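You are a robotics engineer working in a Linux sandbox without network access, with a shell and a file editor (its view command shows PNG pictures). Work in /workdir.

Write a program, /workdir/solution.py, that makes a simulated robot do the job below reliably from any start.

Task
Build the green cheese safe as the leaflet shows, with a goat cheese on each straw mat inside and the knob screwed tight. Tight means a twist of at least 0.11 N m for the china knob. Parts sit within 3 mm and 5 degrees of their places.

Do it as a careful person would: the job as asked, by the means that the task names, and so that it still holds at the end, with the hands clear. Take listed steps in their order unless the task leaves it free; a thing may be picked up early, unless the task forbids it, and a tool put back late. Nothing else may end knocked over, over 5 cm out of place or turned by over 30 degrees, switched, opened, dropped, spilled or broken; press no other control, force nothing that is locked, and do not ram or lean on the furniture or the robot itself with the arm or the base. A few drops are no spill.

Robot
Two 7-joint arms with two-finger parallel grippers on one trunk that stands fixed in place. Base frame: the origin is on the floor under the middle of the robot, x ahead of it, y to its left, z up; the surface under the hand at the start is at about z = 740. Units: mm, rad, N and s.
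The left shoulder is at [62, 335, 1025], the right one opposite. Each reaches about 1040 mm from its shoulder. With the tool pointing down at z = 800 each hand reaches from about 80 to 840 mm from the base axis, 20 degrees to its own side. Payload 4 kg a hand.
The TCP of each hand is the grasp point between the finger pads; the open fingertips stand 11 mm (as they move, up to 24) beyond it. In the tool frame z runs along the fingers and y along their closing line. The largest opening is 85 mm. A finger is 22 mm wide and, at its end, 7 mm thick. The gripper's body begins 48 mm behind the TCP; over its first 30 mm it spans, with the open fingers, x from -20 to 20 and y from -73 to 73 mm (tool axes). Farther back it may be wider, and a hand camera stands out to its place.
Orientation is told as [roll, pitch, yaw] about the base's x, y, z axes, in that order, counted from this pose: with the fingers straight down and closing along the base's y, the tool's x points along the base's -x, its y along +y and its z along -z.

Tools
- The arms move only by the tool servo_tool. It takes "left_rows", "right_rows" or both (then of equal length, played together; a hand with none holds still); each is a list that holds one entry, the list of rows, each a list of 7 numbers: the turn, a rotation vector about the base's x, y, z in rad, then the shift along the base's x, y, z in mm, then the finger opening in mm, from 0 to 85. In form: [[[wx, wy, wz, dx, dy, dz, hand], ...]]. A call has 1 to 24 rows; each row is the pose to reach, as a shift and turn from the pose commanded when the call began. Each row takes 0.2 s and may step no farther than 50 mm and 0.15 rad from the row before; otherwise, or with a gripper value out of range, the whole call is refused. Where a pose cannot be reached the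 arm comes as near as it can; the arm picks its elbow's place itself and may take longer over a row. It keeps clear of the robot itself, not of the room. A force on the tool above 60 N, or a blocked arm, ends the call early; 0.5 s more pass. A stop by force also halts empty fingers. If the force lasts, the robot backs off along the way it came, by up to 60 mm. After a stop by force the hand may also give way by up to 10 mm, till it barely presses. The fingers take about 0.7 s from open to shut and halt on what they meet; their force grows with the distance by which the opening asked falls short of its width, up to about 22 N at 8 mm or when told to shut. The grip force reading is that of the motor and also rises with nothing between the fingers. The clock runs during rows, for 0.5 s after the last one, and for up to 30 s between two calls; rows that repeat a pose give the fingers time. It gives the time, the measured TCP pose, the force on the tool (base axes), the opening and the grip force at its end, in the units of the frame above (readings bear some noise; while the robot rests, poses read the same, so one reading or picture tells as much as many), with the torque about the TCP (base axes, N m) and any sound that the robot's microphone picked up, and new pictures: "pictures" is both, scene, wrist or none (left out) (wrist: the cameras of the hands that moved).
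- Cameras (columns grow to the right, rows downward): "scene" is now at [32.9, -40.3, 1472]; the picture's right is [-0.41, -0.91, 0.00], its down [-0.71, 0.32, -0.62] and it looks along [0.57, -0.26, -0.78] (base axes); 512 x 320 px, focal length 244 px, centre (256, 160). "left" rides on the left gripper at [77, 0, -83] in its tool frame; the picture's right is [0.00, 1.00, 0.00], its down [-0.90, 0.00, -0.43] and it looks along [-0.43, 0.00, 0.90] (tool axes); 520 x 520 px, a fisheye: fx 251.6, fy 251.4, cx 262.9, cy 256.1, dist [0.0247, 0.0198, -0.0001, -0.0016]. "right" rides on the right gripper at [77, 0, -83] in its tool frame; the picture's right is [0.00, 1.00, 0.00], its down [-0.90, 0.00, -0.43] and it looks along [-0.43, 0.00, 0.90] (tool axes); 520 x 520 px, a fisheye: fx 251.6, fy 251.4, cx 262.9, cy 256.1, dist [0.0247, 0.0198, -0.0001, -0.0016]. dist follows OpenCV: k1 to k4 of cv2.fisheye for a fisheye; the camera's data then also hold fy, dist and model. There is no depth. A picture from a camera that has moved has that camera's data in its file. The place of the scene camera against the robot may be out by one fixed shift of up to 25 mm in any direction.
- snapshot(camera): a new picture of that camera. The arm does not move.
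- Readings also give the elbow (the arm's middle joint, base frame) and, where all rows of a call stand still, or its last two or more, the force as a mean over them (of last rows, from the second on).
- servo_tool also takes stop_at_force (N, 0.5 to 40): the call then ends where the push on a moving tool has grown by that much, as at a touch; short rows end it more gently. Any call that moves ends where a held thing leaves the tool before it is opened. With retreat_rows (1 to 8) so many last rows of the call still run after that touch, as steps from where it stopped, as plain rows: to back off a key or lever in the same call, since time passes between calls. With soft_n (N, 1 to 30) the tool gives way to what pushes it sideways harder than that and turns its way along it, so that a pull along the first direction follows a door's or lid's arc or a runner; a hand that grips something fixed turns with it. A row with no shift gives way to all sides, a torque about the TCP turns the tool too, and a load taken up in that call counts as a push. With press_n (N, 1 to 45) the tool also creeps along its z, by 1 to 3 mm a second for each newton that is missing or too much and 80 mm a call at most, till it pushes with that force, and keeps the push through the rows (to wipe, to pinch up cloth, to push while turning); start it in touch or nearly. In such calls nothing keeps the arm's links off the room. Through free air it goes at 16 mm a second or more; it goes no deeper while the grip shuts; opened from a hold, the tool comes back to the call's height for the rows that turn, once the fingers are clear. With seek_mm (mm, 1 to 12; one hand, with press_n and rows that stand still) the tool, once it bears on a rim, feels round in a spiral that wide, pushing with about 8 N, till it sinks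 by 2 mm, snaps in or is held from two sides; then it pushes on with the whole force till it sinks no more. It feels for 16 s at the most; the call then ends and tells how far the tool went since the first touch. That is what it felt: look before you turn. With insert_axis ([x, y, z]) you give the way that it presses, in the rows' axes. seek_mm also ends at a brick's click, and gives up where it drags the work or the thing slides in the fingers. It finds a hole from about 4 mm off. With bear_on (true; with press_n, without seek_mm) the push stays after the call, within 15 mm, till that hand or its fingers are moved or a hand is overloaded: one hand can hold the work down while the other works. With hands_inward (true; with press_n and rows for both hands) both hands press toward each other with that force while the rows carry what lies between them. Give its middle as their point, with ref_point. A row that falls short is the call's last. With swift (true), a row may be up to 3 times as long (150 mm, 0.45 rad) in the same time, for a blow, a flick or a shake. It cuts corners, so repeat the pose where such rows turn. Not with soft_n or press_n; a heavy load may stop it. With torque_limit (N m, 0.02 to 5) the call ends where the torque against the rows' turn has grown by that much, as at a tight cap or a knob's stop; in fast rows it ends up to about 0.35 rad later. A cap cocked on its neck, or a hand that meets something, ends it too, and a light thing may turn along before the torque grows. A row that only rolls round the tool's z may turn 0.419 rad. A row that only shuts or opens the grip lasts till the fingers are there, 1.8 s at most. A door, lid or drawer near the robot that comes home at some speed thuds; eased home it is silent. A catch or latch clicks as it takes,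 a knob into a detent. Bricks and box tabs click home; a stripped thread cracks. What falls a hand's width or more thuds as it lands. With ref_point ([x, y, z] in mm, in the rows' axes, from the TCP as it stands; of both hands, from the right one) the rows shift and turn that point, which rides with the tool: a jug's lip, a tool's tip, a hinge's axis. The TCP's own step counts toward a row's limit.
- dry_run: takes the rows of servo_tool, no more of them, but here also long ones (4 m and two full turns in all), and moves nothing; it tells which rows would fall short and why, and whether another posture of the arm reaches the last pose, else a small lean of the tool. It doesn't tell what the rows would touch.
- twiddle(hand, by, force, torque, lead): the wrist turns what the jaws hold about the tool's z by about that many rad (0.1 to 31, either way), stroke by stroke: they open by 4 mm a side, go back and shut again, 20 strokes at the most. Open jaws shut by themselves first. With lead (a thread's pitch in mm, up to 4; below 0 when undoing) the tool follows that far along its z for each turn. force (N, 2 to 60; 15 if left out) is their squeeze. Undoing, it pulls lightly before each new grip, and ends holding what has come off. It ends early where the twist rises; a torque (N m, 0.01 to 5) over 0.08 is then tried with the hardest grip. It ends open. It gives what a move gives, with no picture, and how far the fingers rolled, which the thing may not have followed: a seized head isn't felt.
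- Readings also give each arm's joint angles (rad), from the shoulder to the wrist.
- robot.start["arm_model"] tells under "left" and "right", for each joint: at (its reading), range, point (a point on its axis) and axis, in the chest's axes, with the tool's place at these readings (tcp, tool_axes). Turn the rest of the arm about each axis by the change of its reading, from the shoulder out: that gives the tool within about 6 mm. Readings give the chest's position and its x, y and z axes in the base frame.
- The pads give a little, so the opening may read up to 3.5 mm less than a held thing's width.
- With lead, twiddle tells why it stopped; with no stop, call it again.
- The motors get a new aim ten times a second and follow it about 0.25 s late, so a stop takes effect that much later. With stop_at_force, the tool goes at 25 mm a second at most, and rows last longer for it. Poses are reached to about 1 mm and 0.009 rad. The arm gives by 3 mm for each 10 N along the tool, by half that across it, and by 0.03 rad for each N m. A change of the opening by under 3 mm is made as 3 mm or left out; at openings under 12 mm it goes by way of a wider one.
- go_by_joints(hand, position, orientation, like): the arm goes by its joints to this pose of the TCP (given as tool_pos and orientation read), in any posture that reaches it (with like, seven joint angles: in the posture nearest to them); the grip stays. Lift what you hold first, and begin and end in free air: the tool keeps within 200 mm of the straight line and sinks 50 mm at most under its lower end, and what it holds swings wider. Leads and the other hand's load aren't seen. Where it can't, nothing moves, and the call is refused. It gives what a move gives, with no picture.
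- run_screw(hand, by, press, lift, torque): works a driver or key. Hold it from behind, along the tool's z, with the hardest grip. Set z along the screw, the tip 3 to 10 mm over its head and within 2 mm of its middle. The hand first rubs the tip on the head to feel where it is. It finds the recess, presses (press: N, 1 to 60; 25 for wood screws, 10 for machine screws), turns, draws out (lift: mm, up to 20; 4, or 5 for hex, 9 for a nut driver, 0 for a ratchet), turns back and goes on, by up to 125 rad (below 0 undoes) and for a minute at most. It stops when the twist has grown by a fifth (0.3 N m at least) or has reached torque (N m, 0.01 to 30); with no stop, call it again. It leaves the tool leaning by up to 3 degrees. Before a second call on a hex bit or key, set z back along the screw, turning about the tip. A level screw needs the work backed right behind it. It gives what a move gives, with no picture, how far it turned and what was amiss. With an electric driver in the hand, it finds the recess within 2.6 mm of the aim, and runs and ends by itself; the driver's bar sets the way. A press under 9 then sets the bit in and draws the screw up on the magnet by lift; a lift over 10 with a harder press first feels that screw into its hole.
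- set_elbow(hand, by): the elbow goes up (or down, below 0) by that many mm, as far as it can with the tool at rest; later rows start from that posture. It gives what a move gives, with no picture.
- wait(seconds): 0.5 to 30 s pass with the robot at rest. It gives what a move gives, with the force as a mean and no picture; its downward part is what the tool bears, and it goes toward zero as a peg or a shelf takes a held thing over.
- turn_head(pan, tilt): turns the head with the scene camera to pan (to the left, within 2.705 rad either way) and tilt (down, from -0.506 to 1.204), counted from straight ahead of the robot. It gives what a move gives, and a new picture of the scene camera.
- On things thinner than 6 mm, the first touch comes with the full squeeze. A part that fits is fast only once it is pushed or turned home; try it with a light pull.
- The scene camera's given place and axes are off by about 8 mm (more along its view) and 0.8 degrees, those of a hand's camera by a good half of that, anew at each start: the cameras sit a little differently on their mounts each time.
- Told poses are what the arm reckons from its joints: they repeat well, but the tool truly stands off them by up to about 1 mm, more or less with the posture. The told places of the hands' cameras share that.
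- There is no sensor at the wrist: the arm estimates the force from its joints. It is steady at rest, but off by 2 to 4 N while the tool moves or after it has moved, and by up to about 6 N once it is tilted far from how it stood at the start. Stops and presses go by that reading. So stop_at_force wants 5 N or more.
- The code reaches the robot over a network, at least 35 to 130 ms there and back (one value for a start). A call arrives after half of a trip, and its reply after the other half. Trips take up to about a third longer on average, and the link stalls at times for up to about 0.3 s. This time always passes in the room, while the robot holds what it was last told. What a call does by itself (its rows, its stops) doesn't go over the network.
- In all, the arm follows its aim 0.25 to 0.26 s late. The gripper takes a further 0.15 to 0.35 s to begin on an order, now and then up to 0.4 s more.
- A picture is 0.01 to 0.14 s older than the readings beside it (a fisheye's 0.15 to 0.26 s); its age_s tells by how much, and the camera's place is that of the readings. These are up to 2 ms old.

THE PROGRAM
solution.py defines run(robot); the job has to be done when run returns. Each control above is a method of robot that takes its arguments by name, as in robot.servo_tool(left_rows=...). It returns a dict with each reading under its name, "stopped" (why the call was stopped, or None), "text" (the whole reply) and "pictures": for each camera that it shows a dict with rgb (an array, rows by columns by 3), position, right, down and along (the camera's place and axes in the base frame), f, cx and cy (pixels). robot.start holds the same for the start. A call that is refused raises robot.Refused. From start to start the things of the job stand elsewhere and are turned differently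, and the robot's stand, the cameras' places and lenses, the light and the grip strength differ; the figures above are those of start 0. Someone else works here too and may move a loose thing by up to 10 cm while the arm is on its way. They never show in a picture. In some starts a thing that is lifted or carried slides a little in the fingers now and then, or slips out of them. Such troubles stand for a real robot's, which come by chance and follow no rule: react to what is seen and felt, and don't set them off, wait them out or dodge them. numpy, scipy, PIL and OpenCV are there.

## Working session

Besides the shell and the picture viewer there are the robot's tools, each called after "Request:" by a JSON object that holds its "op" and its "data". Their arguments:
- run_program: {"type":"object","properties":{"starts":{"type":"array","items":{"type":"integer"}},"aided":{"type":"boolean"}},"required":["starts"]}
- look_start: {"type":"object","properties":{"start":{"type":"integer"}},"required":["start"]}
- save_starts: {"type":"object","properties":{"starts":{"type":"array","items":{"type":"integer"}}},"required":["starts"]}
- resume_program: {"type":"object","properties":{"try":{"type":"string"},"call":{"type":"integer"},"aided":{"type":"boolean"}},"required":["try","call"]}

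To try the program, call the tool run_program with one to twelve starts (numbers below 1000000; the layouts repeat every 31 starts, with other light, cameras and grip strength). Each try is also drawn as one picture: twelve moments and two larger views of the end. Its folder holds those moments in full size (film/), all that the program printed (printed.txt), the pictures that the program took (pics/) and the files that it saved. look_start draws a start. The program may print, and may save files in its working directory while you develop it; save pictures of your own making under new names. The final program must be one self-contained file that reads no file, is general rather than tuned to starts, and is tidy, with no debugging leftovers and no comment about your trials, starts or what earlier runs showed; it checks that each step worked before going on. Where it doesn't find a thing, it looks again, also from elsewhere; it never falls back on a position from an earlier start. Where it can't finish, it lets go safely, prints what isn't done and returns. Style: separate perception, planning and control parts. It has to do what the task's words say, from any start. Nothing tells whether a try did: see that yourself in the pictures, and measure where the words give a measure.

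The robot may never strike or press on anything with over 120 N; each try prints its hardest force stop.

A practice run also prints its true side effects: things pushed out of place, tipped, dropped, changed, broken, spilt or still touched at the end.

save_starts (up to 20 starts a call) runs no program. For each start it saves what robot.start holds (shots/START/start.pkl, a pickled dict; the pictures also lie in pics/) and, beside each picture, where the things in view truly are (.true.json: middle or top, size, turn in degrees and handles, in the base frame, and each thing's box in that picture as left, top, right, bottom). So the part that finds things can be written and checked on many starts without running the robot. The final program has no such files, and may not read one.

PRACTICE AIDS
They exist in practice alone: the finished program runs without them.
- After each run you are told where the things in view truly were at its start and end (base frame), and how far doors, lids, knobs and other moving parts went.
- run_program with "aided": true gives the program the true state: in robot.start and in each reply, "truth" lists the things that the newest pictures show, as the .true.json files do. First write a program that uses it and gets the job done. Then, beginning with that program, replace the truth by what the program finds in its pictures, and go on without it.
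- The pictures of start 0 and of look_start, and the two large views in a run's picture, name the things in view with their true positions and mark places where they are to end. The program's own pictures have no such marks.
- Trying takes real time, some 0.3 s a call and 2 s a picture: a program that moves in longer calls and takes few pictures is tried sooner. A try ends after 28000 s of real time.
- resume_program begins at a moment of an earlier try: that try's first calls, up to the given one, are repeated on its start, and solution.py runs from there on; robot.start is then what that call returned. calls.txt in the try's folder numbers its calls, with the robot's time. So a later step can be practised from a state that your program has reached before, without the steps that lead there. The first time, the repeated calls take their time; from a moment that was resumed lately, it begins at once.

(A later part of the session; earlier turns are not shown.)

```bash
cd /workdir; sed -n 420,540p src/f_ctrl.py; cat src/g_job.py src/e_rescue.py
```

```text
                entered = (rig.feel(hand, [raised(tool, height), raised(tool, hold.mouth + 4)], 9)
                           and rig.feel(hand, [raised(tool, hold.mouth - 15.5)], 9, CREEP_STEP))
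                if entered and bearer is self.room.rack:
                    rig.feel(hand, [raised(tool, -1.5)], 6, CREEP_STEP)
                    return
            elif height < min(hold.mouth - 6, before - 2):
                rig.feel(hand, [raised(tool, -1.5)], 11, SLOW_STEP if height > 15 else CREEP_STEP)
                if thing.name == "panel" and thing.pose[2, 3] - goal[2, 3] < hold.mouth / 4:
                    return
            else:
                catches += 1
                note("CAUGHT", thing.name, catches)  #DEV
                if catches % 3 == 2 and thing.name in ("post", "knob"):
                    rig.seek(hand)
                else:
                    rig.straight(hand, raised(hand.pose, hold.mouth + 12 - height), 8)
            before = height
        raise Hitch(f"the {thing.name} does not go in")

    def let_go(self, hand, bearer, place):
        """Opens the hand and backs it off."""
        thing, hold = hand.thing, HOLDS[hand.thing.name]
        hand.thing, thing.bearer, thing.place, thing.upset = None, bearer, place, tilt_of(place) > 0.1
        self.rig.fingers(hand, hold.opening)
        self.rig.straight(hand, raised(hand.pose, hold.rise), 20)

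    def put_back(self, hand):
        """Returns the held part to its stand, or to the table."""
        thing = hand.thing
        bearer, place = thing.seats[0]
        if bearer and bearer is thing.stand:
            self.insert(hand, bearer, place)
            self.let_go(hand, bearer, place)
        else:
            self.lay(hand, bearer, place)

    def drag(self, thing, drag):
        """Slides a fallen part along what it lies on, with the fingertips pressed on it."""
        hand, tool, rig = drag.hand, drag.tool, self.rig
        self.go(hand, raised(tool, RUN_UP), NEARLY_SHUT)
        self.reach_round(hand, thing, hand.pose, raised(tool, 7))
        if rig.feel(hand, [raised(tool, -7)], 5, CREEP_STEP):
            self.give_up(hand, raised(tool, RUN_UP), tool, f"the fingers did not meet the {thing.name}")
        rig.play({hand: paced([hand.pose, shifted(hand.pose, drag.shift)], 3)}, press_n=7, insert_axis=[0, 0, -1])
        thing.put(shifted(thing.pose, drag.shift))
        note("dragged", drag.shift, hand.pose[:3, 3] - tool[:3, 3], rig.reply[hand.name + "_contact_force"])  #DEV
        rig.straight(hand, raised(hand.pose, RUN_UP), 10)

    def recover(self, thing):
        """Brings a fallen part back to its stand, or upright on the table, or a step nearer to that."""
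        if not thing.bearer:
            rescuer = Rescuer.homeward(self.planner, thing)
            rescue = rescuer.plan() or thing.name not in ("panel", "roof") and rescuer.halfway().plan()
            drag = None if rescue else rescuer.drag()
            if rescue:
                note("rescue", rescue.hand.name, rescue.cost, "slope", np.degrees(np.pi - tilt_of(rescue.pose @ rescue.clasp.tool)), "lean", np.degrees(np.pi - tilt_of(rescue.clasp.grip)), "skew", np.degrees(np.linalg.norm(turn_between(rescue.clasp.grip, rescue.clasp.tool))), rescue.clasp.grip[:3, 3], rescue.clasp.opening)  #DEV
                self.pick_up(thing, rescue)
            elif drag:
                self.drag(thing, drag)
            else:
                raise Hitch(f"no hand gets at the fallen {thing.name}")
        if thing.bearer:
            self.put_back(thing.bearer)
        self.survey(self.tour(OVERVIEW + TURNED_VIEWS * (thing.name == "post")))

    def check(self, hand, thing):
        """Measures where a part that was let go has come to rest."""
        watchers = [other for other in self.hands if other.watched is not None]
        self.locate(thing, self.rig.look(watchers + [hand]))

    def draw_near(self, post):
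        """Slides the floor within reach by a post that stands in it, with the fingers closing along the pull."""
        shift, hold = self.planner.pull(), HOLDS["post"]
        note("pull", shift, self.planner.shortfall(self.room.floor.pose))  #DEV
        options = []
        for hand in self.hands:
            grips = stances(hand.arm, "post", post.pose, self.planner.relief(post), hold.rise, upright=True)
            for (yaw, _), (cost, _) in grips.items():
                grip = tool_pose(0, 0, hold.height - 10, yaw)
                tool = post.pose @ grip
                if abs(tool[:3, 1] @ shift) > 15 and hand.arm.slack(raised(shifted(tool, shift), hold.rise)) > 0:
                    options.append((cost + distance(hand.pose, tool) / 100, hand, grip))
        if options:
            _, hand, grip = min(options, key=lambda option: option[0])
            self.stand_by([self.other(hand)])
            self.grasp(hand, post, grip)
            start = hand.pose
            self.rig.feel(hand, [shifted(start, shift + 7 * unit(shift)), shifted(start, shift + 2 * unit(shift))], 14)
            self.rig.fingers(hand, hold.opening)
            self.room.floor.put(shifted(self.room.floor.pose, (hand.pose - start)[:3, 3] * (1, 1, 0)))
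            self.rig.straight(hand, raised(hand.pose, hold.rise + 10), 20)
            self.check(hand, post)
            post.built = any(in_place(post.place, place) for place in POST_PLACES)

    def screw(self, hand):
        """Turns the knob down on its stud till it sits on the roof and holds the torque; tells whether it does."""
        knob, roof, hold = self.room.knob, self.room.roof, HOLDS["knob"]
        pose, hand.thing = knob.pose, None
        knob.put(pose, roof)
        rises = 0
        for _ in range(10):
            reply = self.rig.take(self.rig.robot.twiddle(hand=hand.name, by=12.5, force=20, lead=KNOB_PITCH,
                                                         torque=KNOB_TORQUE))
            note("twiddle", reply["stopped"], reply.get("fingers rolled"), reply.get("strokes"), hand.pose[:3, 3], tilt_of(hand.pose), hand.opening)  #DEV
            rose, hand.aim = "twist" in (reply["stopped"] or ""), hold.opening
            rises = rises + 1 if rose and (not rises or reply["fingers rolled"] < 0.5) else int(rose)
            view, = self.rig.look([hand])
            knob.place = flat(0, 0, knob.place[2, 3] - (0 if rose else 2 * KNOB_PITCH))
            self.room.settle(knob, view, self.look_at(roof, view), (0.5, 0.5, 3, 0, 0, 0))
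            note("knob", knob.place[:3, 3], knob)  #DEV
            if rises >= 2:
                break
            grip = raised(roof.pose, max(BOSS_TOP, knob.place[2, 3]) + hold.height)
            self.rig.straight(hand, tool_pose(*grip[:3, 3], hand.arm.heading(hand.pose)[0]))
        self.rig.straight(hand, raised(hand.pose, hold.rise), 20)
        return rises >= 2 and knob.place[2, 3] < BOSS_TOP + 3
# =====================================================================================
# The job
# =====================================================================================

SPARE_TRIES = 10
FAR_OUT = 30.0


class Job:
    """The leaflet's steps, in their order."""

    def __init__(self, robot):
        self.worker = Worker(robot)
        self.room, self.planner, self.hands = self.worker.room, self.worker.planner, self.worker.hands
        self.troubles, self.pulls = (Hitch, robot.Refused), 0
        room = self.room
        self.steps = [("lay the cheeses on the mats", room.cheeses, room.floor, MAT_PLACES),
                      ("stand the posts in the floor", room.posts, room.floor, POST_PLACES),
                      ("slide the panels between the posts", room.panels, room.floor, PANEL_PLACES),
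                      ("set the roof on the posts", [room.roof], room.floor, [ROOF_PLACE]),
                      ("screw the knob tight", [room.knob], room.roof, [KNOB_PLACE])]

    def attempt(self, action, *arguments):
        """Tells whether an action went through."""
        try:
            action(*arguments)
        except self.troubles as trouble:
            print(f"Hitch: {trouble}")
            return False
        return True

    def build(self):
        if any(self.attempt(self.worker.get_ready) for _ in range(3)):
            while self.steps and self.fill(*self.steps[0][1:]):
                self.steps.pop(0)

    def fill(self, parts, bearer, places):
        """Sets a part into each place, looking round anew after a hitch; tells whether all are in."""
        sure = True
        for _ in range(len(parts) + SPARE_TRIES):
            free = [place for place in places
                    if not any(part.built and distance(part.place, place) < 5 for part in parts)]
            if not free:
                break
            sure = ((sure or self.attempt(self.worker.survey))
                    and self.attempt(self.add, [part for part in parts if part.known and not part.built], bearer, free))
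        return all(part.built for part in parts)

    def add(self, parts, bearer, free):
        """Brings one part to the farthest free place, or sees to one that is on the bearer but not yet right."""
        worker = self.worker
        worker.limber_up()
        for thing in self.room.things:
            if thing.upset:
                return worker.recover(thing)
        if not parts or not bearer.known:
            raise Hitch(f"a part for the {bearer.name}, or the {bearer.name} itself, was not found")
        arm = min(self.hands, key=lambda hand: np.linalg.norm(hand.arm.wrist(parts[0].pose))).arm
        free = sorted(free, key=lambda place: -np.linalg.norm(arm.wrist(bearer.pose @ place)))
        astray = [part for part in parts if part.bearer is bearer]
        if astray and not any(hand.thing for hand in self.hands):
            parts, free = astray[:1], sorted(free, key=lambda place: distance(place, astray[0].place))
            if self.inspect(parts[0], free[0]):
                return
        elif self.too_far(parts[0]):
            handles = [post for post in self.room.posts if post.built]
            if handles:
                self.pulls += 1
                return worker.draw_near(min(handles, key=lambda post: np.linalg.norm(arm.wrist(post.pose))))
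            free.reverse()
        hand, place = self.fetch(parts, bearer, free[0])
        part = hand.thing
        if part.name == "cheese":
            worker.lay(hand, bearer, place)
        else:
            worker.insert(hand, bearer, place)
            if part is self.room.knob:
                part.built = worker.screw(hand)
                return
            worker.let_go(hand, bearer, place)
        worker.check(hand, part)
        part.built = in_place(part.place, place)
        note("built", part.built, (inverse(place) @ part.place)[:3, 3], part)  #DEV

    def too_far(self, part):
        """Whether the floor should be drawn nearer before this part goes in."""
        return (part.name in ("post", "panel") and self.pulls < 2 and not any(hand.thing for hand in self.hands)
                and self.room.holder.known and self.planner.shortfall(self.room.floor.pose) > FAR_OUT
                and np.linalg.norm(self.planner.pull()) > 15)

    def inspect(self, part, place):
        """Looks closely at a part on its bearer, and screws on with a knob; tells whether the part may stay."""
        worker, knob = self.worker, part is self.room.knob
        move = self.planner.move([part], part.bearer.pose @ place, upright=knob)
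        if not move:
            raise Hitch(f"no hand gets at the {part.name} on the {part.bearer.name}")
        worker.approach(move.hand, part, move.grip)
        if knob:
            worker.reach_round(move.hand, part, move.hand.pose, part.pose @ move.grip)
            part.built = worker.screw(move.hand)
        else:
            part.built = in_place(part.place, place)
        return knob or part.built

    def fetch(self, parts, bearer, place):
        """Gets a part into a hand that can set it in; gives that hand, and the place as turned for its grip."""
        worker, planner = self.worker, self.planner
        upright = parts[0] is self.room.knob
        for hand in self.hands:
            if hand.thing:
                goal = planner.placing(hand, bearer.pose @ place)
                if goal is None:
                    worker.put_back(hand)
                    raise Hitch("a part could not be set in as it was held")
                return hand, inverse(bearer.pose) @ goal
        move = planner.move(parts, bearer.pose @ place, upright)
        if not move and parts[0].name in ("cheese", "roof", "knob"):
            relay = planner.relay(parts[0], bearer.pose @ place, upright)
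            note("relay", relay and relay.place[:3, 3])  #DEV
            if relay:
                worker.take(relay.hand, relay.thing, relay.grip)
                worker.lay(relay.hand, None, relay.place)
                worker.check(relay.hand, relay.thing)
                move = planner.move(parts, bearer.pose @ place, upright)
        if not move:
            raise Hitch(f"no grip takes a {parts[0].name} to its place")
        note("move", move.thing.name, move.hand.name, move.cost, np.degrees(np.pi - tilt_of(move.grip)), move.place[:3, 3])  #DEV
        place = inverse(bearer.pose) @ move.place
        worker.take(move.hand, move.thing, move.grip)
        return move.hand, place

    def wind_up(self):
        """Returns what a hand still holds, and takes the hands clear."""
        for hand in self.hands:
            any(not hand.thing or self.attempt(self.worker.put_back, hand) for _ in range(2))
        for hand in self.hands:
            self.attempt(self.worker.stand_by, [hand])


def run(robot):
    job = Job(robot)
    job.build()
    job.wind_up()
    if job.steps:
        print("Not done: " + "; ".join(step[0] for step in job.steps) + ".")
    else:
        print("The cheese safe is built and its knob is tight.")
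# Grips for parts that lie anyhow: places (x, z) on the part with the greatest and least lean there, in degrees;
# how far the fingertips go beyond that place; and by how much the jaws may stand askew to the part as they shut.
Clasps = namedtuple("Clasps", "places depths skews")
CLASPS = {
    "cheese": Clasps([(0, 16, 0, 90)], (12, 7), [0]),
    "post": Clasps([(0, z, 0, 90) for z in (82, 66, 50)], (18, 10, 3.5), (0, -13, 13)),
    "panel": Clasps([(x, 86, 0, 55 if x <= 0 else 20) for x in (0, -22, 22, -44, 44)]
                    + [(-46, z, 55, 55) for z in (70, 52)], (15, 4), (0, -15, 15, -30, 30, -42, 42, -52, 52)),
    "roof": Clasps([(0, 38, 0, 30)], (7,), [0]),
    "knob": Clasps([(0, 23, 0, 90)], (16, 7), [0]),
}
Clasp = namedtuple("Clasp", "cost grip tool opening lift")
Rescue = namedtuple("Rescue", "cost hand pose clasp bearer place")
Drag = namedtuple("Drag", "cost hand tool shift")
STEEPEST, RUN_UP, NEARLY_SHUT = np.radians(62), 45.0, 14.0


def backed(tool, by):
    return tool @ frame((0, 0, -by))


@functools.lru_cache(None)
def clasps(name):
    """For each grip: the tool's pose on the part as the fingers shut, their opening before, and the lift after.

    A panel that lies too flat for the jaws is taken askew by a free edge; it swings into them as it is lifted.
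    """
    hold, options, points, found = HOLDS[name], CLASPS[name], part_skin(name, 3), []
    tip = finger_length(hold.width)
    for (rank, (x, z, least, most)), depth, lean, skew in itertools.product(
            enumerate(options.places), options.depths, (0, 15, 30, 45, 55, 90), np.radians(options.skews)):
        if least <= lean <= most and not (skew and depth > min(options.depths)):
            for side in {-1, 1} if x or lean else {1}:
                grip = backed(tool_pose(side * x, 0, z, 0, side * np.radians(lean)), tip - depth)
                tool, width = backed(backed(grip, 8 - tip) @ frame(turn=spin((skew, 0, 0))), tip - 8), hold.width
                if skew:
                    local = carry(inverse(tool), points)
                    within = local[(np.abs(local[:, 0]) < 12) & (local[:, 2] < tip + 1), 1]
                    tool, width = tool @ frame((0, (within.min() + within.max()) / 2, 0)), np.ptp(within)
                cost = 0.25 * rank + 0.08 * (options.depths[0] - depth) + 4 * np.radians(lean) ** 2 + 7 * skew ** 2
                found += [Clasp(cost, turned(yaw) @ grip, turned(yaw) @ tool, 2 * round(width / 2) + 9.0,
                                25 + 125 * abs(np.sin(skew))) for yaw in hold.yaws if width < 60]
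    return found


class Rescuer:
    """Plans how a fallen part gets to one of some sites, which are on a stand or on the table."""

    def __init__(self, planner, thing, sites, stand=None):
        self.planner, self.thing, self.stand, self.hold = planner, thing, stand, HOLDS[thing.name]
        self.relief, self.watches, self.drops = planner.relief(thing), {}, {}
        yaws = degrees(0, 360, 90) if thing.name == "roof" else self.hold.yaws
        self.places = [site @ turned(yaw) for site in sites for yaw in yaws]

    @classmethod
    def homeward(cls, planner, thing):
        """For a rescue into the part's stand or, if it has none, upright on the table."""
        room, stand = planner.room, thing.stand
        if stand:
            return cls(planner, thing, [stand.pose @ slot for slot in room.free_slots(stand) if stand.known], stand)
        origins = [place for bearer, place in thing.seats[:1] if not bearer
                   and planner.relief(thing).depth(carry(place, part_skin(thing.name)), 8) <= 0]
        return cls(planner, thing, origins + planner.free_spots(thing, thing.pose)[:40:5])

    def halfway(self):
        """A rescuer that lays the part on its side at a site from which this one can take it on."""
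        shape, sites = self.thing.shape, []
        lying = frame(shape.corners[:, 1].max() * UP, spin((QUARTER, 0, 0))) @ frame(-shape.middle)
        for spot, yaw in itertools.product(self.planner.free_spots(self.thing, self.thing.pose)[:60:2],
                                           degrees(0, 360, 45)):
            site = spot @ turned(yaw) @ lying
            if len(sites) < 6 and self.relief.depth(carry(site, part_skin(self.thing.name)), 16) < 1:
                sites += [site] * (len(self.rescues(site, 4)) == 4)
        return Rescuer(self.planner, self.thing, sites)

    def picks(self, pose):
        """The ways of taking the part from a pose, as (cost, hand, its frame for that, clasp); the cheapest first."""
        covered = Relief(self.planner.room.around(self.thing, *self.planner.hands) + self.thing.shape.at(pose))
        found = []
        for there, clasp in itertools.product([pose @ each for each in likenesses(self.thing.name)],
                                              clasps(self.thing.name)):
            tool = there @ clasp.tool
            slope, body = np.pi - tilt_of(tool), gripper_skin(clasp.opening, self.hold.width)
            if slope < STEEPEST and self.relief.depth(carry(tool, body), 2) < -2:
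                costs = [crowding(relief, carry(backed(tool, by), body))
                         for relief, by in ((self.relief, 0), (self.relief, RUN_UP / 2), (covered, RUN_UP))]
                for hand in self.planner.hands if None not in costs else ():
                    slack = min(map(hand.arm.slack, (tool, backed(tool, RUN_UP), raised(tool, clasp.lift + 20))))
                    cost = (clasp.cost + max(costs) + 4 * slope ** 2 + 0.3 * abs(hand.arm.heading(tool)[1] - 0.8)
                            + 0.03 * max(0, 60 - slack) + self.planner.distrust(tool))
                    found += [(cost, hand, there, clasp)] * bool(slack > 0)
        return sorted(found, key=lambda pick: pick[0])

    def watched(self, hand, place, tool):
        """Whether the other hand could look on while this one sets the part into its stand."""
        other, = (each.arm for each in self.planner.hands if each is not hand)
        key = (hand, *place[:2, 3].round())
        if key not in self.watches:
            self.watches[key] = [pose for pose in other.lookouts(levelled(place, TABLE)) if other.slack(pose) > 0]
        return any(other.clear_of(pose, tool) for pose in self.watches[key][:6])

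    def places_for(self, hand, grip):
        """Where the hand could set the part down with this grip, as (cost, yaw of the tool, place)."""
        key, body = (hand, grip.tobytes()), gripper_skin(self.hold.opening, self.hold.width)
        if key not in self.drops:
            self.drops[key] = []
            for place in self.places:
                tool = place @ grip
                over = raised(tool, max(self.hold.hover, self.hold.rise))
                feasible = np.pi - tilt_of(tool) < STEEPEST and hand.arm.slack(over) > 0
                cost = crowding(self.relief, carry(tool, body)) if feasible else None
                if cost is not None and (not self.stand or self.watched(hand, place, over)):
                    heading, roll = hand.arm.heading(tool)
                    self.drops[key].append((cost + 0.3 * abs(roll - 0.8) + distance(place, self.thing.pose) / 200,
                                            heading, place))
        return self.drops[key]

    def rescues(self, pose, count):
        """Picks from a pose, each with its best place; the cheapest first."""
        found, stand = [], self.stand
        for cost, hand, there, clasp in self.picks(pose):
            first = hand.arm.heading(there @ clasp.tool)[0]
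            drops = [(more + 0.5 * abs(last - first), place) for more, last, place in self.places_for(hand, clasp.grip)]
            if drops:
                more, place = min(drops, key=lambda drop: drop[0])
                found.append(Rescue(cost + more, hand, there, clasp, stand, inverse(stand.pose) @ place if stand else place))
                if len(found) == count:
                    break
        return sorted(found, key=lambda rescue: rescue.cost)

    def plan(self):
        """The cheapest rescue that the robot can follow, or None."""
        for rescue in self.rescues(self.thing.pose, 60)[:30]:
            hand, clasp = rescue.hand, rescue.clasp
            tool = rescue.pose @ clasp.tool
            start, lifted = backed(tool, RUN_UP), raised(tool, clasp.lift)
            end = (rescue.bearer.pose @ rescue.place if rescue.bearer else rescue.place) @ clasp.grip
            carrying = route(hand.arm, lifted, raised(end, self.hold.hover), gripper_skin(self.hold.width),
                             carry(inverse(clasp.grip), part_skin(self.thing.name)), self.relief)
            fetching = carrying and self.planner.way(hand, start, clasp.opening)
            if fetching and self.planner.can_follow(hand, fetching + [[start, tool], [tool, lifted]] + carrying
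                                                    + [[raised(end, self.hold.hover), end]]):
                return rescue
        return None

    def borne(self, point, rim):
        """Whether a point on the underside of the part would lie on something, so far from that thing's rim."""
        return self.relief.depth(point[None], -rim) > -6

    def shifts(self, top):
        """The shifts by which the part, with this face on top, can be slid without meeting anything or tipping."""
        points = carry(self.thing.pose, part_skin(self.thing.name))
        under = top.mean(axis=0) - self.hold.width * UP
        for way in ring(1, 0, 16):
            for shift in np.outer(np.arange(8, 130, 8), way):
                if self.relief.depth(points + shift, -4) > 3:
                    break
                if self.borne(under + shift, 12):
                    yield shift

    def presses(self, top, shift):
        """The drags by which fingertips on this face make the shift; the cheapest first."""
        found, body = [], gripper_skin(NEARLY_SHUT)
        for spot in top:
            if all(self.borne(spot + share * shift - self.hold.width * UP, 12) for share in (0, 0.5, 1)):
                for yaw, lean in itertools.product(degrees(0, 360, 30), (0, 0.25, -0.25)):
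                    tool = backed(tool_pose(*spot + 11 * abs(lean) * UP, yaw, lean), finger_length(NEARLY_SHUT))
                    costs = [crowding(self.relief, carry(tool, body) + share * shift) for share in (0, 0.5, 1)]
                    found += [Drag(max(costs) + 8 * abs(lean) + np.linalg.norm(spot - top.mean(axis=0)) / 30
                                   + 0.3 * abs(hand.arm.heading(tool)[1] - 0.8) + self.planner.distrust(tool),
                                   hand, tool, shift)
                              for hand in self.planner.hands if None not in costs
                              and min(hand.arm.slack(shifted(tool, by + RUN_UP * UP)) for by in (0, shift)) > 0]
        return sorted(found, key=lambda drag: drag.cost)

    def drag(self):
        """How to slide a part that lies flat to where it can be picked up; or None."""
        pose, shape = self.thing.pose, self.thing.shape
        side = np.abs(pose[2, :2]).argmax()
        if abs(pose[2, side]) < 0.97 or shape.corners[:, side].max() > self.hold.width:
            return None
        spans = np.maximum(np.ptp(shape.corners, axis=0) / 2 - 22, 0)
        top = np.unique(list(itertools.product((-1, 0, 1), repeat=3)) * spans + 0.0, axis=0) + shape.middle
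        top = carry(pose, top) + self.hold.width / 2 * UP
        shifts = sorted(self.shifts(top), key=np.linalg.norm)
        ends = [(rescue.cost + np.linalg.norm(shift) / 40, shift) for shift in shifts[::1 + len(shifts) // 60]
                for rescue in self.rescues(shifted(pose, shift), 8)[3:4]]
        for _, shift in sorted(ends, key=lambda end: end[0])[:8]:
            for drag in self.presses(top, shift)[:4]:
                start = raised(drag.tool, RUN_UP)
                fetching = self.planner.way(drag.hand, start, NEARLY_SHUT)
                if fetching and self.planner.can_follow(
                        drag.hand, fetching + [[start, drag.tool], [drag.tool, shifted(drag.tool, shift)]]):
                    return drag
        return None
```

```bash
cd /workdir; cat src/c_wide.py src/d_find.py
```

```text
class EdgeMap:
    """The edges in a view that known things do not account for, as they fall on the table's plane.

    An edge is kept as a complex number at twice its angle, so that clutter cancels out when the map is blurred.
    """
    CELL, SIZE, BEFORE_PRINT = 1.25, 960, 0.3

    def __init__(self, view, spot, known, printed):
        self.eye, self.corner = np.float32(view.pose[:3, 3]), np.float32(spot[:2, 3] - self.CELL * self.SIZE / 2)
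        grid = np.stack(np.indices((self.SIZE, self.SIZE)), axis=-1) * self.CELL + self.corner
        points = np.dstack([grid, np.full(grid.shape[:2], TABLE)])
        pixels = view.project(points)
        planes = view.sample(view.planes, pixels) * np.float32(ANY_CONTRAST) * GAMMA
        dy, dx = (cv2.Sobel(planes, -1, *order) / 4 for order in ((1, 0), (0, 1)))
        edges = cv2.GaussianBlur(np.dstack([(dy * dy - dx * dx).sum(axis=2), -2 * (dx * dy).sum(axis=2)]), (0, 0), 0.8)
        power = np.linalg.norm(edges, axis=2) + 1e-9
        runs, _ = visible_runs(view, known, np.eye(4), Shape())
        lines = view.project(runs[:, None, MIDDLE] + runs[:, None, SPAN] * [[-1.5], [1.5]])
        strange = cv2.polylines(view.clear.copy(), lines.round().astype(np.int32), False, 0, 3)
        strength = np.minimum(np.sqrt(power) / EDGE_STEP, 1) * view.sample(strange, pixels, cv2.INTER_NEAREST)
        strength *= power / cv2.dilate(power, np.ones((5, 5)))
        before_print = hidden(points[::8, ::8].reshape(-1, 3), view.pose[:3, 3], printed.solids)
        strength *= np.kron(np.where(before_print, self.BEFORE_PRINT, 1).reshape(self.SIZE // 8, -1), np.ones((8, 8)))
        self.edges, self.blurred = edges * (strength / power)[..., None], {}

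    def votes(self, middles, spans, blur):
        """How well the map bears out runs, whose middles and spans are given coordinate by coordinate."""
        if blur not in self.blurred:
            self.blurred[blur] = blur * cv2.GaussianBlur(self.edges, (0, 0), blur).view(np.complex64)[..., 0]
        slopes = (middles[:2] - self.eye[:2, None, None]) / np.minimum(middles[2] - self.eye[2], -60)
        places = slopes * (np.float32(TABLE) - self.eye[2]) + (self.eye[:2] - self.corner)[:, None, None]
        edge = self.blurred[blur][tuple((places / self.CELL + 0.5).clip(0, self.SIZE - 1).astype(np.int32))]
        x, y = spans[:2] - spans[2] * slopes
        return (edge.real * (x * x - y * y) + 2 * edge.imag * x * y) / np.maximum(x * x + y * y, 4)


class Swarm:
    """Many poses in which a fallen part might lie round a spot, thinned out and nudged toward what the views show."""
    STAGES = ((5, 5000, 70), (3, 1000, 110), (1.5, 250, 200))
    DEEPEST_SEAT, HIGHEST = 22.0, TABLE + 180

    def __init__(self, name, views, spot, spreads, known, printed, random):
        self.maps = [EdgeMap(view, spot, known, printed) for view in views]
        self.relief, self.random = Relief(known), random
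        self.origin = frame(-SHAPES[name].middle)
        self.runs = np.float32(random.permutation(SHAPES[name].at(self.origin).runs))
        self.points = carry(self.origin, random.permutation(part_skin(name, 25))[:70])
        count = 2500 * max(spreads)
        sides = np.array([(0, 0, 0), (2, 0, 0), (1, 0, 0), (-1, 0, 0), (0, 1, 0)])[random.integers(5, size=count)]
        tilts = random.normal(size=(count, 3)) * (1, 1, 0) * random.choice((0, 0.15, 0.45), (count, 1))
        yaws = np.outer(random.uniform(0, 2 * np.pi, count), UP)
        self.turns = (Rotation.from_rotvec(tilts) * Rotation.from_rotvec(yaws)
                      * Rotation.from_rotvec(sides * QUARTER)).as_matrix()
        self.places = (spot[:3, 3] + random.normal(size=(count, 3)) * random.choice(spreads, (count, 1))) * (1, 1, 0)
        self.places[:, 2] = self.in_batches(self.rise, self.turns, self.places) - random.choice((0, 0, 0, 15), count)

    @staticmethod
    def in_batches(function, turns, places, *more):
        return np.concatenate([function(turns[k:k + 1000], places[k:k + 1000], *more)
                               for k in range(0, len(turns), 1000)])

    def rise(self, turns, places):
        """How far the part would have to rise to rest on what is known."""
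        return self.relief.depth(self.points @ turns.transpose(0, 2, 1) + places[:, None], -8)

    def score(self, turns, places, blur, count):
        runs, turns, places, total = self.runs[:count], np.float32(turns), np.float32(places), 0.0
        middles, spans = (np.ascontiguousarray(np.moveaxis(each, 1, 0)) for each in (
            turns @ runs[:, MIDDLE].T + places[..., None], turns @ runs[:, SPAN].T))
        for edges in self.maps:
            eyes = np.einsum("nij,ni->nj", turns, edges.eye - places)
            a, b = (eyes @ runs[:, face].T > np.sum(runs[:, MIDDLE] * runs[:, face], axis=1) for face in (FACE_A, FACE_B))
            total = total + np.sum(edges.votes(middles, spans, blur) * ((a ^ b) | a & (runs[:, SHARP] > 0)), axis=1)
        return np.where(places[:, 2] < self.HIGHEST, total, -np.inf)

    def best(self, wanted):
        turns, places, size = self.turns, self.places, np.linalg.norm(self.points, axis=1).max()
        scores = self.in_batches(self.score, turns, places, 5, 50)

        def fittest(kept, grain):
            """The best pose of each kind, so that a few places do not draw the whole swarm."""
            order = np.argsort(-scores)
            kinds = np.round(np.column_stack([places, size * np.abs(turns[:, 2])])[order] / grain)
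            return order[np.sort(np.unique(kinds, axis=0, return_index=True)[1])[:kept]]

        for blur, kept, count in self.STAGES:
            order = fittest(kept, 12)
            turns, places = turns[order], places[order]
            scores = self.in_batches(self.score, turns, places, blur, count)
            for _ in range(20):
                steps = self.random.normal(size=(len(turns), 6)) * blur * self.random.uniform(0.2, 1.2, (len(turns), 1))
                new_turns, new_places = spin(steps[:, 3:] * 1.5 / size) @ turns, places + steps[:, :3]
                rise = self.rise(new_turns, new_places)
                new_places[:, 2] += np.clip(0, rise - self.DEEPEST_SEAT, rise + 3)
                new_scores = self.in_batches(self.score, new_turns, new_places, blur, count)
                better = new_scores > scores
                turns[better], places[better], scores[better] = new_turns[better], new_places[better], new_scores[better]
        return [frame(places[k], turns[k]) @ self.origin for k in {*fittest(wanted, 8), *fittest(wanted, 45)}]
SEARCH_CORNER, SEARCH_CELL, SEARCH_SIZE = np.array([300.0, -690.0]), 3.0, (250, 460)
FULL_CONTRAST = 0.15


class Slices:
    """Pictures blended on level planes. What lies at a plane's height shows sharp on it, seen from above."""

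    def __init__(self, views):
        self.views, self.planes = views, {}
        self.grid = np.stack(np.indices(SEARCH_SIZE), axis=-1) * SEARCH_CELL + SEARCH_CORNER
        self.casts = [np.median(image[weight >= 0.3 * weight.max()], axis=0)
                      for image, weight in (self._lay(view, 0.0) for view in views)]

    def _lay(self, view, height):
        points = np.dstack([self.grid, np.full(SEARCH_SIZE, TABLE + height)])
        pixels = view.project(points)
        nearness = 1e5 / np.sum((points - view.pose[:3, 3]) ** 2, axis=2)
        return view.sample(view.planes, pixels), view.sample(view.clear, pixels, cv2.INTER_NEAREST) * nearness

    def at(self, height, gains):
        """How much of a colour shows at a height over the table."""
        if height not in self.planes:
            total, weights = 0.0, 1e-6
            for view, cast in zip(self.views, self.casts):
                image, weight = self._lay(view, height)
                total, weights = total + (image - cast) * weight[..., None], weights + weight[..., None]
            self.planes[height] = cv2.GaussianBlur((total / weights).astype(np.float32), (0, 0), 0.6)
        return self.planes[height] @ np.float32(gains)

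    def spots(self, probes, yaws, count):
        """The level poses at which most probes find their contrast, best first, each with its score."""
        rim = int(max(np.linalg.norm([inside, outside], axis=1).max() for _, _, inside, outside in probes)
                  / SEARCH_CELL) + 1
        images = {key: np.pad(self.at(*key) / FULL_CONTRAST, rim) for key in {probe[:2] for probe in probes}}
        best, best_yaw = np.full(SEARCH_SIZE, -1.0), np.zeros(SEARCH_SIZE)
        for yaw in yaws:
            turn, score = spin(yaw * UP)[:2, :2] / SEARCH_CELL, 0.0
            for height, gains, *places in probes:
                inside, outside = (images[height, gains][i:i + SEARCH_SIZE[0], j:j + SEARCH_SIZE[1]]
                                   for i, j in np.round(places @ turn.T).astype(int) + rim)
                score = score + np.tanh(inside - outside) / len(probes)
            best_yaw[score > best] = yaw
            best = np.maximum(best, score)
        found = []
        for _ in range(count):
            cell = np.unravel_index(best.argmax(), SEARCH_SIZE)
            found.append((flat(*self.grid[cell], TABLE, best_yaw[cell]), float(best[cell])))
            best[np.linalg.norm(self.grid - self.grid[cell], axis=2) < 25] = -1
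        return found


# A probe compares two places on a slice: (height, gains of the channels, inside, outside).
GREENER, REDDER, WHITER, WOODIER = (0, 1, 0), (0, -1, 0), (0.1, 0, 0.7), (0, 0, -1)
DARKER, PALER = (-0.4, 0, 0), (0.3, 0.7, 0)


def round_probes(height, gains, inner, outer, centre=(0, 0), count=12):
    return [(height, gains, centre + inner * way[:2], centre + outer * way[:2]) for way in ring(1, 0, count)]


def side_probes(height, gains, start, end, inner, outer, count):
    """Probes along a straight edge, with the outside on its right."""
    outward = unit(np.subtract(end, start)[::-1] * (1.0, -1.0))
    return [(height, gains, place - inner * outward, place + outer * outward)
            for place in np.linspace(start, end, 2 * count + 1)[1::2]]


def oblong_probes(height, gains, half_x, half_y, count):
    corners = np.array([(-1, -1), (1, -1), (1, 1), (-1, 1)]) * (half_x, half_y)
    return [probe for start, end in zip(corners, np.roll(corners, -1, axis=0))
            for probe in side_probes(height, gains, start, end, 5, 8, count)]


def plate_probes(height):
    return (oblong_probes(height, GREENER, PLATE_HALF, PLATE_HALF, 4)
            + [probe for corner in CORNERS for probe in round_probes(height, DARKER, 3, 13, corner, 4)])


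def moved_probes(probes, pose):
    turn, place = pose[:2, :2], pose[:2, 3]
    return [(round(height + pose[2, 3]), gains, turn @ inside + place, turn @ outside + place)
            for height, gains, inside, outside in probes]


FLOOR_PROBES = plate_probes(FLOOR_HEIGHT)
ROOF_PROBES = plate_probes(ROOF_PLATE) + round_probes(42, REDDER, 8, 34)
CHEESE_PROBES = round_probes(28, WHITER, 18, 34)
KNOB_PROBES = round_probes(28, WHITER, 10, 23)
POST_PROBES = [(height, WOODIER, np.array([0, 6 * side]), np.array([0, 24 * side]))
               for height in (0, 40, 78) for side in (-1, 1)]
PANEL_PROBES = [(93, GREENER, np.array([x, 0]), np.array([x * reach, side])) for x in (-51, -18, 18, 51)
                for reach, side in ((1, -12), (1, 12), (1.4, 0)) if side or abs(x) > 50]
HOLDER_PROBES = [(HOLDER_HEIGHT, PALER, np.array([-20, y]), np.array([-36, y])) for y in np.linspace(-98, 98, 8)]
RACK_PROBES = [(24, PALER, np.array([67 * side, y]), np.array([82 * side, y]))
               for y in (-42, 0, 42) for side in (-1, 1)]
LEAFLET_PROBES = (side_probes(0, WHITER, (0, 210), (0, -210), 6, 7, 24)
                  + [probe for z in (0, 42) for side in (-1, 1) for probe in side_probes(
                      z, WHITER, *[(0.36 * z + x, 210 * side) for x in (30, 5)[::side]], 8, 12, 2)])

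# How each kind of thing is searched for: its probes, and the yaws at which it may stand on the table.
LOOKS = {
    "roof": (ROOF_PROBES, degrees(0, 90, 4)),
    "floor": (FLOOR_PROBES, degrees(0, 90, 4)),
    "rack": (RACK_PROBES, degrees(-180, 180, 4)),
    "holder": (HOLDER_PROBES, degrees(-80, 81, 4)),
    "leaflet": (LEAFLET_PROBES, degrees(-40, 41, 2)),
    "cheese": (CHEESE_PROBES, [0.0]),
    "knob": (KNOB_PROBES, [0.0]),
    "post": (POST_PROBES, None),
    "panel": (PANEL_PROBES, None),
}

# How far a thing may lie off its expected pose: on the table, in a seat, and between the fingers.
NEAR, NEAR_ROUND, NEAR_REACHES = (10, 10, 0.7, 0.002, 0.002, 0.1), (10, 10, 0.5, 0, 0, 0), (16, 9, 5, 3, 2)
IN_SEAT, ROUND_IN_SEAT = (1.5, 1.5, 1, 0, 0, 0.01), (4, 4, 0.5, 0, 0, 0)
LEANING_IN_SEAT = (1.5, 1.5, 1, 0.04, 0.04, 0.01)
IN_HAND = {
    "post": (2.5, 1.2, 7, 0.004, 0.05, 0.006),
    "panel": (2.5, 1.2, 9, 0.004, 0.05, 0.006),
    "roof": (2.5, 1.2, 4, 0.01, 0.05, 0.04),
    "knob": (2, 1.2, 3, 0, 0.03, 0),
}
ANYHOW = (3, 3, 3, 0.05, 0.05, 0.05)
VIEW_ERROR = (1, 1, 1, 0.003, 0.003, 0.003)


def mats_turn(views, floor):
    """The turn of the floor's frame that brings the mats, which are yellower than the floor, to their places."""
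    yellowness = np.zeros(2)
    for view in views:
        patches = [carry(floor @ turned(turn) @ place, lathe((0, 7), (0, 14)))
                   for turn in (0, QUARTER) for place in MAT_PLACES]
        colours, seen = view.colours(np.vstack(patches), Shape())
        if seen.all():
            yellowness -= (colours[:, GREENNESS] + colours[:, BLUENESS]).reshape(2, -1).mean(axis=1)
    return turned(QUARTER * yellowness.argmax())


GROOVE_PROBES = [np.array([(x, y, z) for x, z in line for y in (-8.5, 0, 8.5)], float) for line in (
    [(13.3, z) for z in range(25, 96, 10)], [(x, POST_BODY + 0.3) for x in (9, 10, 11)])]


def grooves_seen(view, post, others):
    """How surely each side of a post is grooved (above 0) or plain: a groove is a dark stripe and a dark notch."""
    grooved = np.zeros(4)
    fit = Fit([view], POST, post, (3, 3, 3, 0.01, 0.01, 0), others, reaches=(4, 3, 2))
    if fit.support < 10:
        return grooved
    others = others + POST.at(fit.pose)
    for side, probes in itertools.product(range(4), GROOVE_PROBES):
        points = carry(fit.pose @ turned(side * QUARTER), probes)
        colours, seen = view.colours(points, others)
        light, seen = colours[:, LIGHT].reshape(-1, 3), seen.reshape(-1, 3).all(axis=1)
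        left, middle, *_, last = view.project(points[[0, 1, -2]])
        (a, b), (c, d) = middle - left, unit(last - middle)
        width = abs(a * d - b * c)
        if width > 2.5 and seen.mean() > 0.4:
            darkness = np.median((light[:, [0, 2]].min(axis=1) - light[:, 1])[seen])
            grooved[side] += width * np.clip(darkness - 0.28, -0.2, 0.2)
    return grooved


def grooves_turn(views, post, others):
    """The turn of a post's frame that points its x and y out of the grooves, and how clearly they show."""
    grooved = sum(grooves_seen(view, post, others) for view in views)
    merits = [grooved @ np.roll((1, 1, -1, -1), side) for side in range(4)]
    return turned(QUARTER * np.argmax(merits)), np.diff(np.sort(merits))[-1]


class Body:
    """Something that stands by itself or is borne by another. `place` is its pose on its bearer, None if unknown."""

    def __init__(self, name, bearer=None, place=None):
        self.name, self.bearer, self.place = name, bearer, place

    @property
    def root(self):
        return self.bearer.root if self.bearer else self

    @property
    def known(self):
        return self.place is not None and self.root.place is not None

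    @property
    def pose(self):
        return self.bearer.pose @ self.place if self.bearer else self.place

    def put(self, pose, bearer=None):
        self.bearer, self.place = bearer, inverse(bearer.pose) @ pose if bearer else pose


class Thing(Body):
    """A part or a stand. Its seats are where, as (bearer, place), it was last taken from and was to go.

    It is upset while it lies anyhow after a fall, or is on its way back from there.
    """

    def __init__(self, name, bearer=None, place=None):
        super().__init__(name, bearer, place)
        self.shape, self.stand, self.seats = SHAPES[name], bearer, []
        self.built, self.upset, self.last_seen = False, False, None

    @property
    def may_lean(self):
        """Whether it has come back into its stand, where it has some play."""
        return bool(self.seats and self.stand and self.bearer is self.stand)

    def lose(self):
        """Forgets where the thing is, but for the spot at which to look for it."""
        self.last_seen = self.pose if self.known else self.last_seen
        self.bearer, self.place, self.built, self.upset = None, None, False, False


class Room:
    """What is known of the things on the table."""

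    def __init__(self):
        self.roof, self.floor, self.rack, self.holder, self.leaflet, *self.cheeses, self.knob = self.things = [
            Thing(name) for name in ("roof", "floor", "rack", "holder", "leaflet", "cheese", "cheese", "knob")]
        self.posts = [Thing("post", self.holder, slot) for slot in POST_SLOTS]
        self.panels = [Thing("panel", self.rack, slot) for slot in PANEL_SLOTS]
        self.things += self.posts + self.panels
        self.front, self.random = np.inf, np.random.default_rng(0)

    def load(self, thing):
        """The thing and all that it bears, each with its pose in the thing's frame."""
        return [(thing, np.eye(4))] + [(upper, other.place @ place) for other in self.things if other.bearer is thing
                                       for upper, place in self.load(other)]

    def whole(self, thing):
        """The shape of a thing with its load. Parts on the floor have backgrounds of their own colours."""
        shapes = [thing.shape]
        for part, place in self.load(thing)[1:]:
            shape = part.shape.at(place)
            if part.root is self.floor and part is not self.roof:
                shape = shape.unseen() if part.name == "panel" else shape.uncued()
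            shapes.append(shape)
        return join(shapes)

    def around(self, *things):
        """The bodies of everything but these things and their loads."""
        left_out = [part for thing in things for part, _ in self.load(thing)]
        return join(other.shape.at(other.pose).unseen() for other in self.things
                    if other.known and other not in left_out)

    def fit(self, thing, views, pose=None, freedom=None, **options):
        if freedom is None:
            freedom = ROUND_ON_TABLE if thing.name in ROUND else ON_TABLE
        shape, others = self.whole(thing), self.around(thing)
        fit = Fit(views, shape, thing.pose if pose is None else pose, freedom, others, **options)
        if thing.name in ROUND and not fit.shows and fit.quality > 0.3:
            before_pale = Fit(views, shape.uncued(), fit.pose, freedom, others, (3, 2, 2))
            return before_pale if before_pale.quality > 0.72 else fit
        return fit

    def candidates(self, thing, slices, count):
        """Where the thing could stand on the table without being inside another."""
        probes = [probe for part, place in self.load(thing) for probe in moved_probes(LOOKS[part.name][0], place)]
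        taken = [(other.pose, other.shape.solids[0]) for other in self.things
                 if other.known and other.root is other and other is not thing]
        return [pose for pose, _ in slices.spots(probes, LOOKS[thing.name][1], count)
                if all((planes @ inverse(there) @ (*pose[:2, 3], TABLE + 10, 1)).max() > 12
                       for there, (planes, _) in taken)]

    def search(self, thing, slices):
        """Looks all over the table for a thing that stands upright on it."""
        fits = [self.fit(thing, slices.views, pose) for pose in self.candidates(thing, slices, 8)[:5]]
        best = max(fits, key=lambda fit: fit.support / (fit.count + 20), default=None)
        note("search", thing.name, [(round(f.quality, 2), f.count, *f.pose[:3, 3].round().tolist()) for f in fits])  #DEV
        if best and best.support > 25 and (best.shows or thing is self.leaflet and best.quality > 0.3):
            thing.put(best.pose)

    def free_slots(self, stand):
        return [slot for slot in (POST_SLOTS if stand is self.holder else PANEL_SLOTS)
                if all(distance(thing.place, slot) > 10 for thing in self.things if thing.bearer is stand)]

    def seats(self, thing):
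        """The places, as (bearer, place), in which a fallen part may be left to the usual handling."""
        seats = [(thing.stand, slot) for slot in self.free_slots(thing.stand)] if thing.stand else []
        seats += thing.seats[1:] * (thing.name != "post")
        return [(bearer, place) for bearer, place in seats if bearer and bearer.known]

    def hunt(self, thing, views, spot, spreads):
        """The best fit of a part that may lie anyhow round a spot."""
        known = join(other.shape.at(other.pose) for other in self.things if other.known)
        printed = LEAFLET.at(self.leaflet.pose) if self.leaflet.known else Shape()
        poses = Swarm(thing.name, views, spot, spreads, known, printed, self.random).best(16)
        poses += [bearer.pose @ place for bearer, place in self.seats(thing)]
        fits = [Fit(views, thing.shape.uncued(), pose, ANYHOW, known, (4, 3, 2, 2), frame(carry(pose, thing.shape.middle)))
                for pose in poses]
        note("hunt", thing.name, [(round(f.merit), round(f.quality, 2), *carry(f.pose, thing.shape.middle).round().tolist()) for f in sorted(fits, key=lambda f: -f.merit)[:4]])  #DEV
        return max(fits, key=lambda fit: fit.merit * fit.quality)

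    def found(self, thing, pose):
        """Notes where a fallen part lies: in a seat, upright on the table, or upset."""
        pose = min((pose @ likeness for likeness in likenesses(thing.name)), key=tilt_of)
        thing.put(pose)
        thing.upset, thing.last_seen = True, None
        seats = self.seats(thing) + ([] if thing.stand else [(None, levelled(pose, TABLE))])
        for bearer, place in seats:
            seat = bearer.pose @ place if bearer else place
            on_stud = bearer is self.roof and pose[2, 3] < seat[2, 3] + STUD_TOP - BOSS_TOP
            if (distance(pose, seat) < 3.5 and tilt_of(pose) < (0.11 if bearer is self.rack else 0.05)
                    and (on_stud or abs(pose[2, 3] - seat[2, 3]) < 3.5)):
                thing.put(levelled(pose, pose[2, 3] if on_stud else seat[2, 3]), bearer)
                thing.upset = False
        note("found", thing.upset, thing.bearer and thing.bearer.name, np.degrees(tilt_of(pose)), thing)  #DEV

    def find_plates(self, views):
        """The roof and the floor as (shape, rough pose), found without trusting the cameras' mounts."""
        slices, plates = Slices(views), []
        for plate in (self.roof, self.floor):
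            plate.put(next(iter(self.candidates(plate, slices, 8)), None))
            plates += [(plate.shape, plate.pose)] * plate.known
        return plates

    def update(self, views):
        """Brings the things on the table up to date from views of all of it; tells which were not found."""
        slices, lost = Slices(views), []
        for thing in [thing for thing in self.things if not thing.bearer and not thing.upset]:
            fit = self.fit(thing, views) if thing.known else None
            note("update", thing.name, fit and (fit.quality, fit.count, fit.change))  #DEV
            if fit and fit.shows:
                thing.put(fit.pose)
            elif not (fit and thing is self.leaflet) and not thing.stand:
                lost.append((thing, thing.place))
                thing.place = None
        for thing, before in lost:
            if thing.last_seen is None:
                self.search(thing, slices)
            if not thing.known and thing in (self.holder, self.rack) and len(self.load(thing)) == 1:
                thing.place = before
        if self.floor.known and len(self.load(self.floor)) == 1:
            self.floor.place = self.floor.place @ mats_turn(views, self.floor.pose)
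        self.read_grooves(views)
        self.front = min(self.front, self.around().corners[:, 0].min())
        return [thing for thing, _ in lost if not thing.known]

    def read_grooves(self, views):
        for post in self.posts:
            if post.known and post.bearer is self.holder:
                turn, clearness = grooves_turn(views, post.pose, self.around(post))
                note("grooves", yaw_of(turn), clearness, post)  #DEV
                post.place = post.place @ turn if clearness > 1 else post.place

    def near_fit(self, base, view):
        fit = self.fit(base, [view], freedom=NEAR_ROUND if base.name in ROUND else NEAR, reaches=NEAR_REACHES)
        note("sight", base.name, fit.quality, fit.count, fit.change)  #DEV
        return fit

    def sight(self, thing, view):
        """Brings a thing up to date from one near view; gives its pose as that view has it, or None."""
        base = thing.root
        fit = self.near_fit(base, view)
        if not fit.shows:
            return None
        seen = fit.pose @ inverse(base.pose) @ thing.pose
        base.put(levelled(fit.pose, TABLE))
        return seen

    def settle(self, thing, view, seen, freedom=None):
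        """Measures where a thing sits on its bearer, given the bearer's pose in the view; tells if it shows."""
        freedom = freedom or (ROUND_IN_SEAT if thing.name in ROUND else LEANING_IN_SEAT if thing.may_lean else IN_SEAT)
        fit = near_fits(view, self.whole(thing).uncued(), seen @ thing.place, freedom, self.around(thing))[0]
        note("settle", thing.name, fit.quality, fit.count, fit.change)  #DEV
        if fit.shows:
            place = inverse(seen) @ fit.pose
            thing.place = levelled(place, place[2, 3])
        return fit.shows

    def sight_held(self, thing, base, views, doubt):
        """Measures a held part and its base together, from above and from the side; tells what does not show."""
        tool, shape, others = thing.bearer.pose, thing.shape.uncued(), self.around(thing)
        pivot = flat(*tool[:3, 3], heading_of(tool))
        freedom = np.multiply(IN_HAND[thing.name], doubt)
        slight = np.minimum(freedom, (1.2, 1.2, 1.2, 0.01, 0.01, 0.01))
        trials = [(guess, [Fit([view], shape, guess.pose, slight, others, (4, 3, 2), pivot) for view in views])
                  for first in views for guess in near_fits(first, shape, thing.pose, freedom, others, pivot)[:3]]
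        guess, parts = max(trials, key=lambda trial: sum(fit.merit for fit in trial[1]) - trial[0].stray)
        note("held", thing.name, [(fit.quality, fit.count) for fit in parts], guess.change)  #DEV
        if not parts[-1 if parts[-1].count > 12 else 0].shows:
            return thing
        thing.put(guess.pose, thing.bearer)
        bases = [fit for fit in (self.near_fit(base, view) for view in views) if fit.shows and fit.count > 40]
        if not bases:
            return base
        part, ground = Leeway(guess.pose, freedom, pivot), Leeway(bases[0].pose, NEAR)
        errors = {view: Leeway(np.eye(4), VIEW_ERROR) for view in views}
        agreement = adjust([(fit.match(), leeway, errors[fit.views[0]])
                            for fits, leeway in ((parts, part), (bases, ground)) for fit in fits if fit.shows])
        base.put(levelled(ground.pose, TABLE))
        thing.put(raised(part.pose, TABLE - ground.pose[2, 3]), thing.bearer)
        note("adjusted", agreement, part.change, [e.change[:3] for e in errors.values()], thing, base)  #DEV
        return None
```

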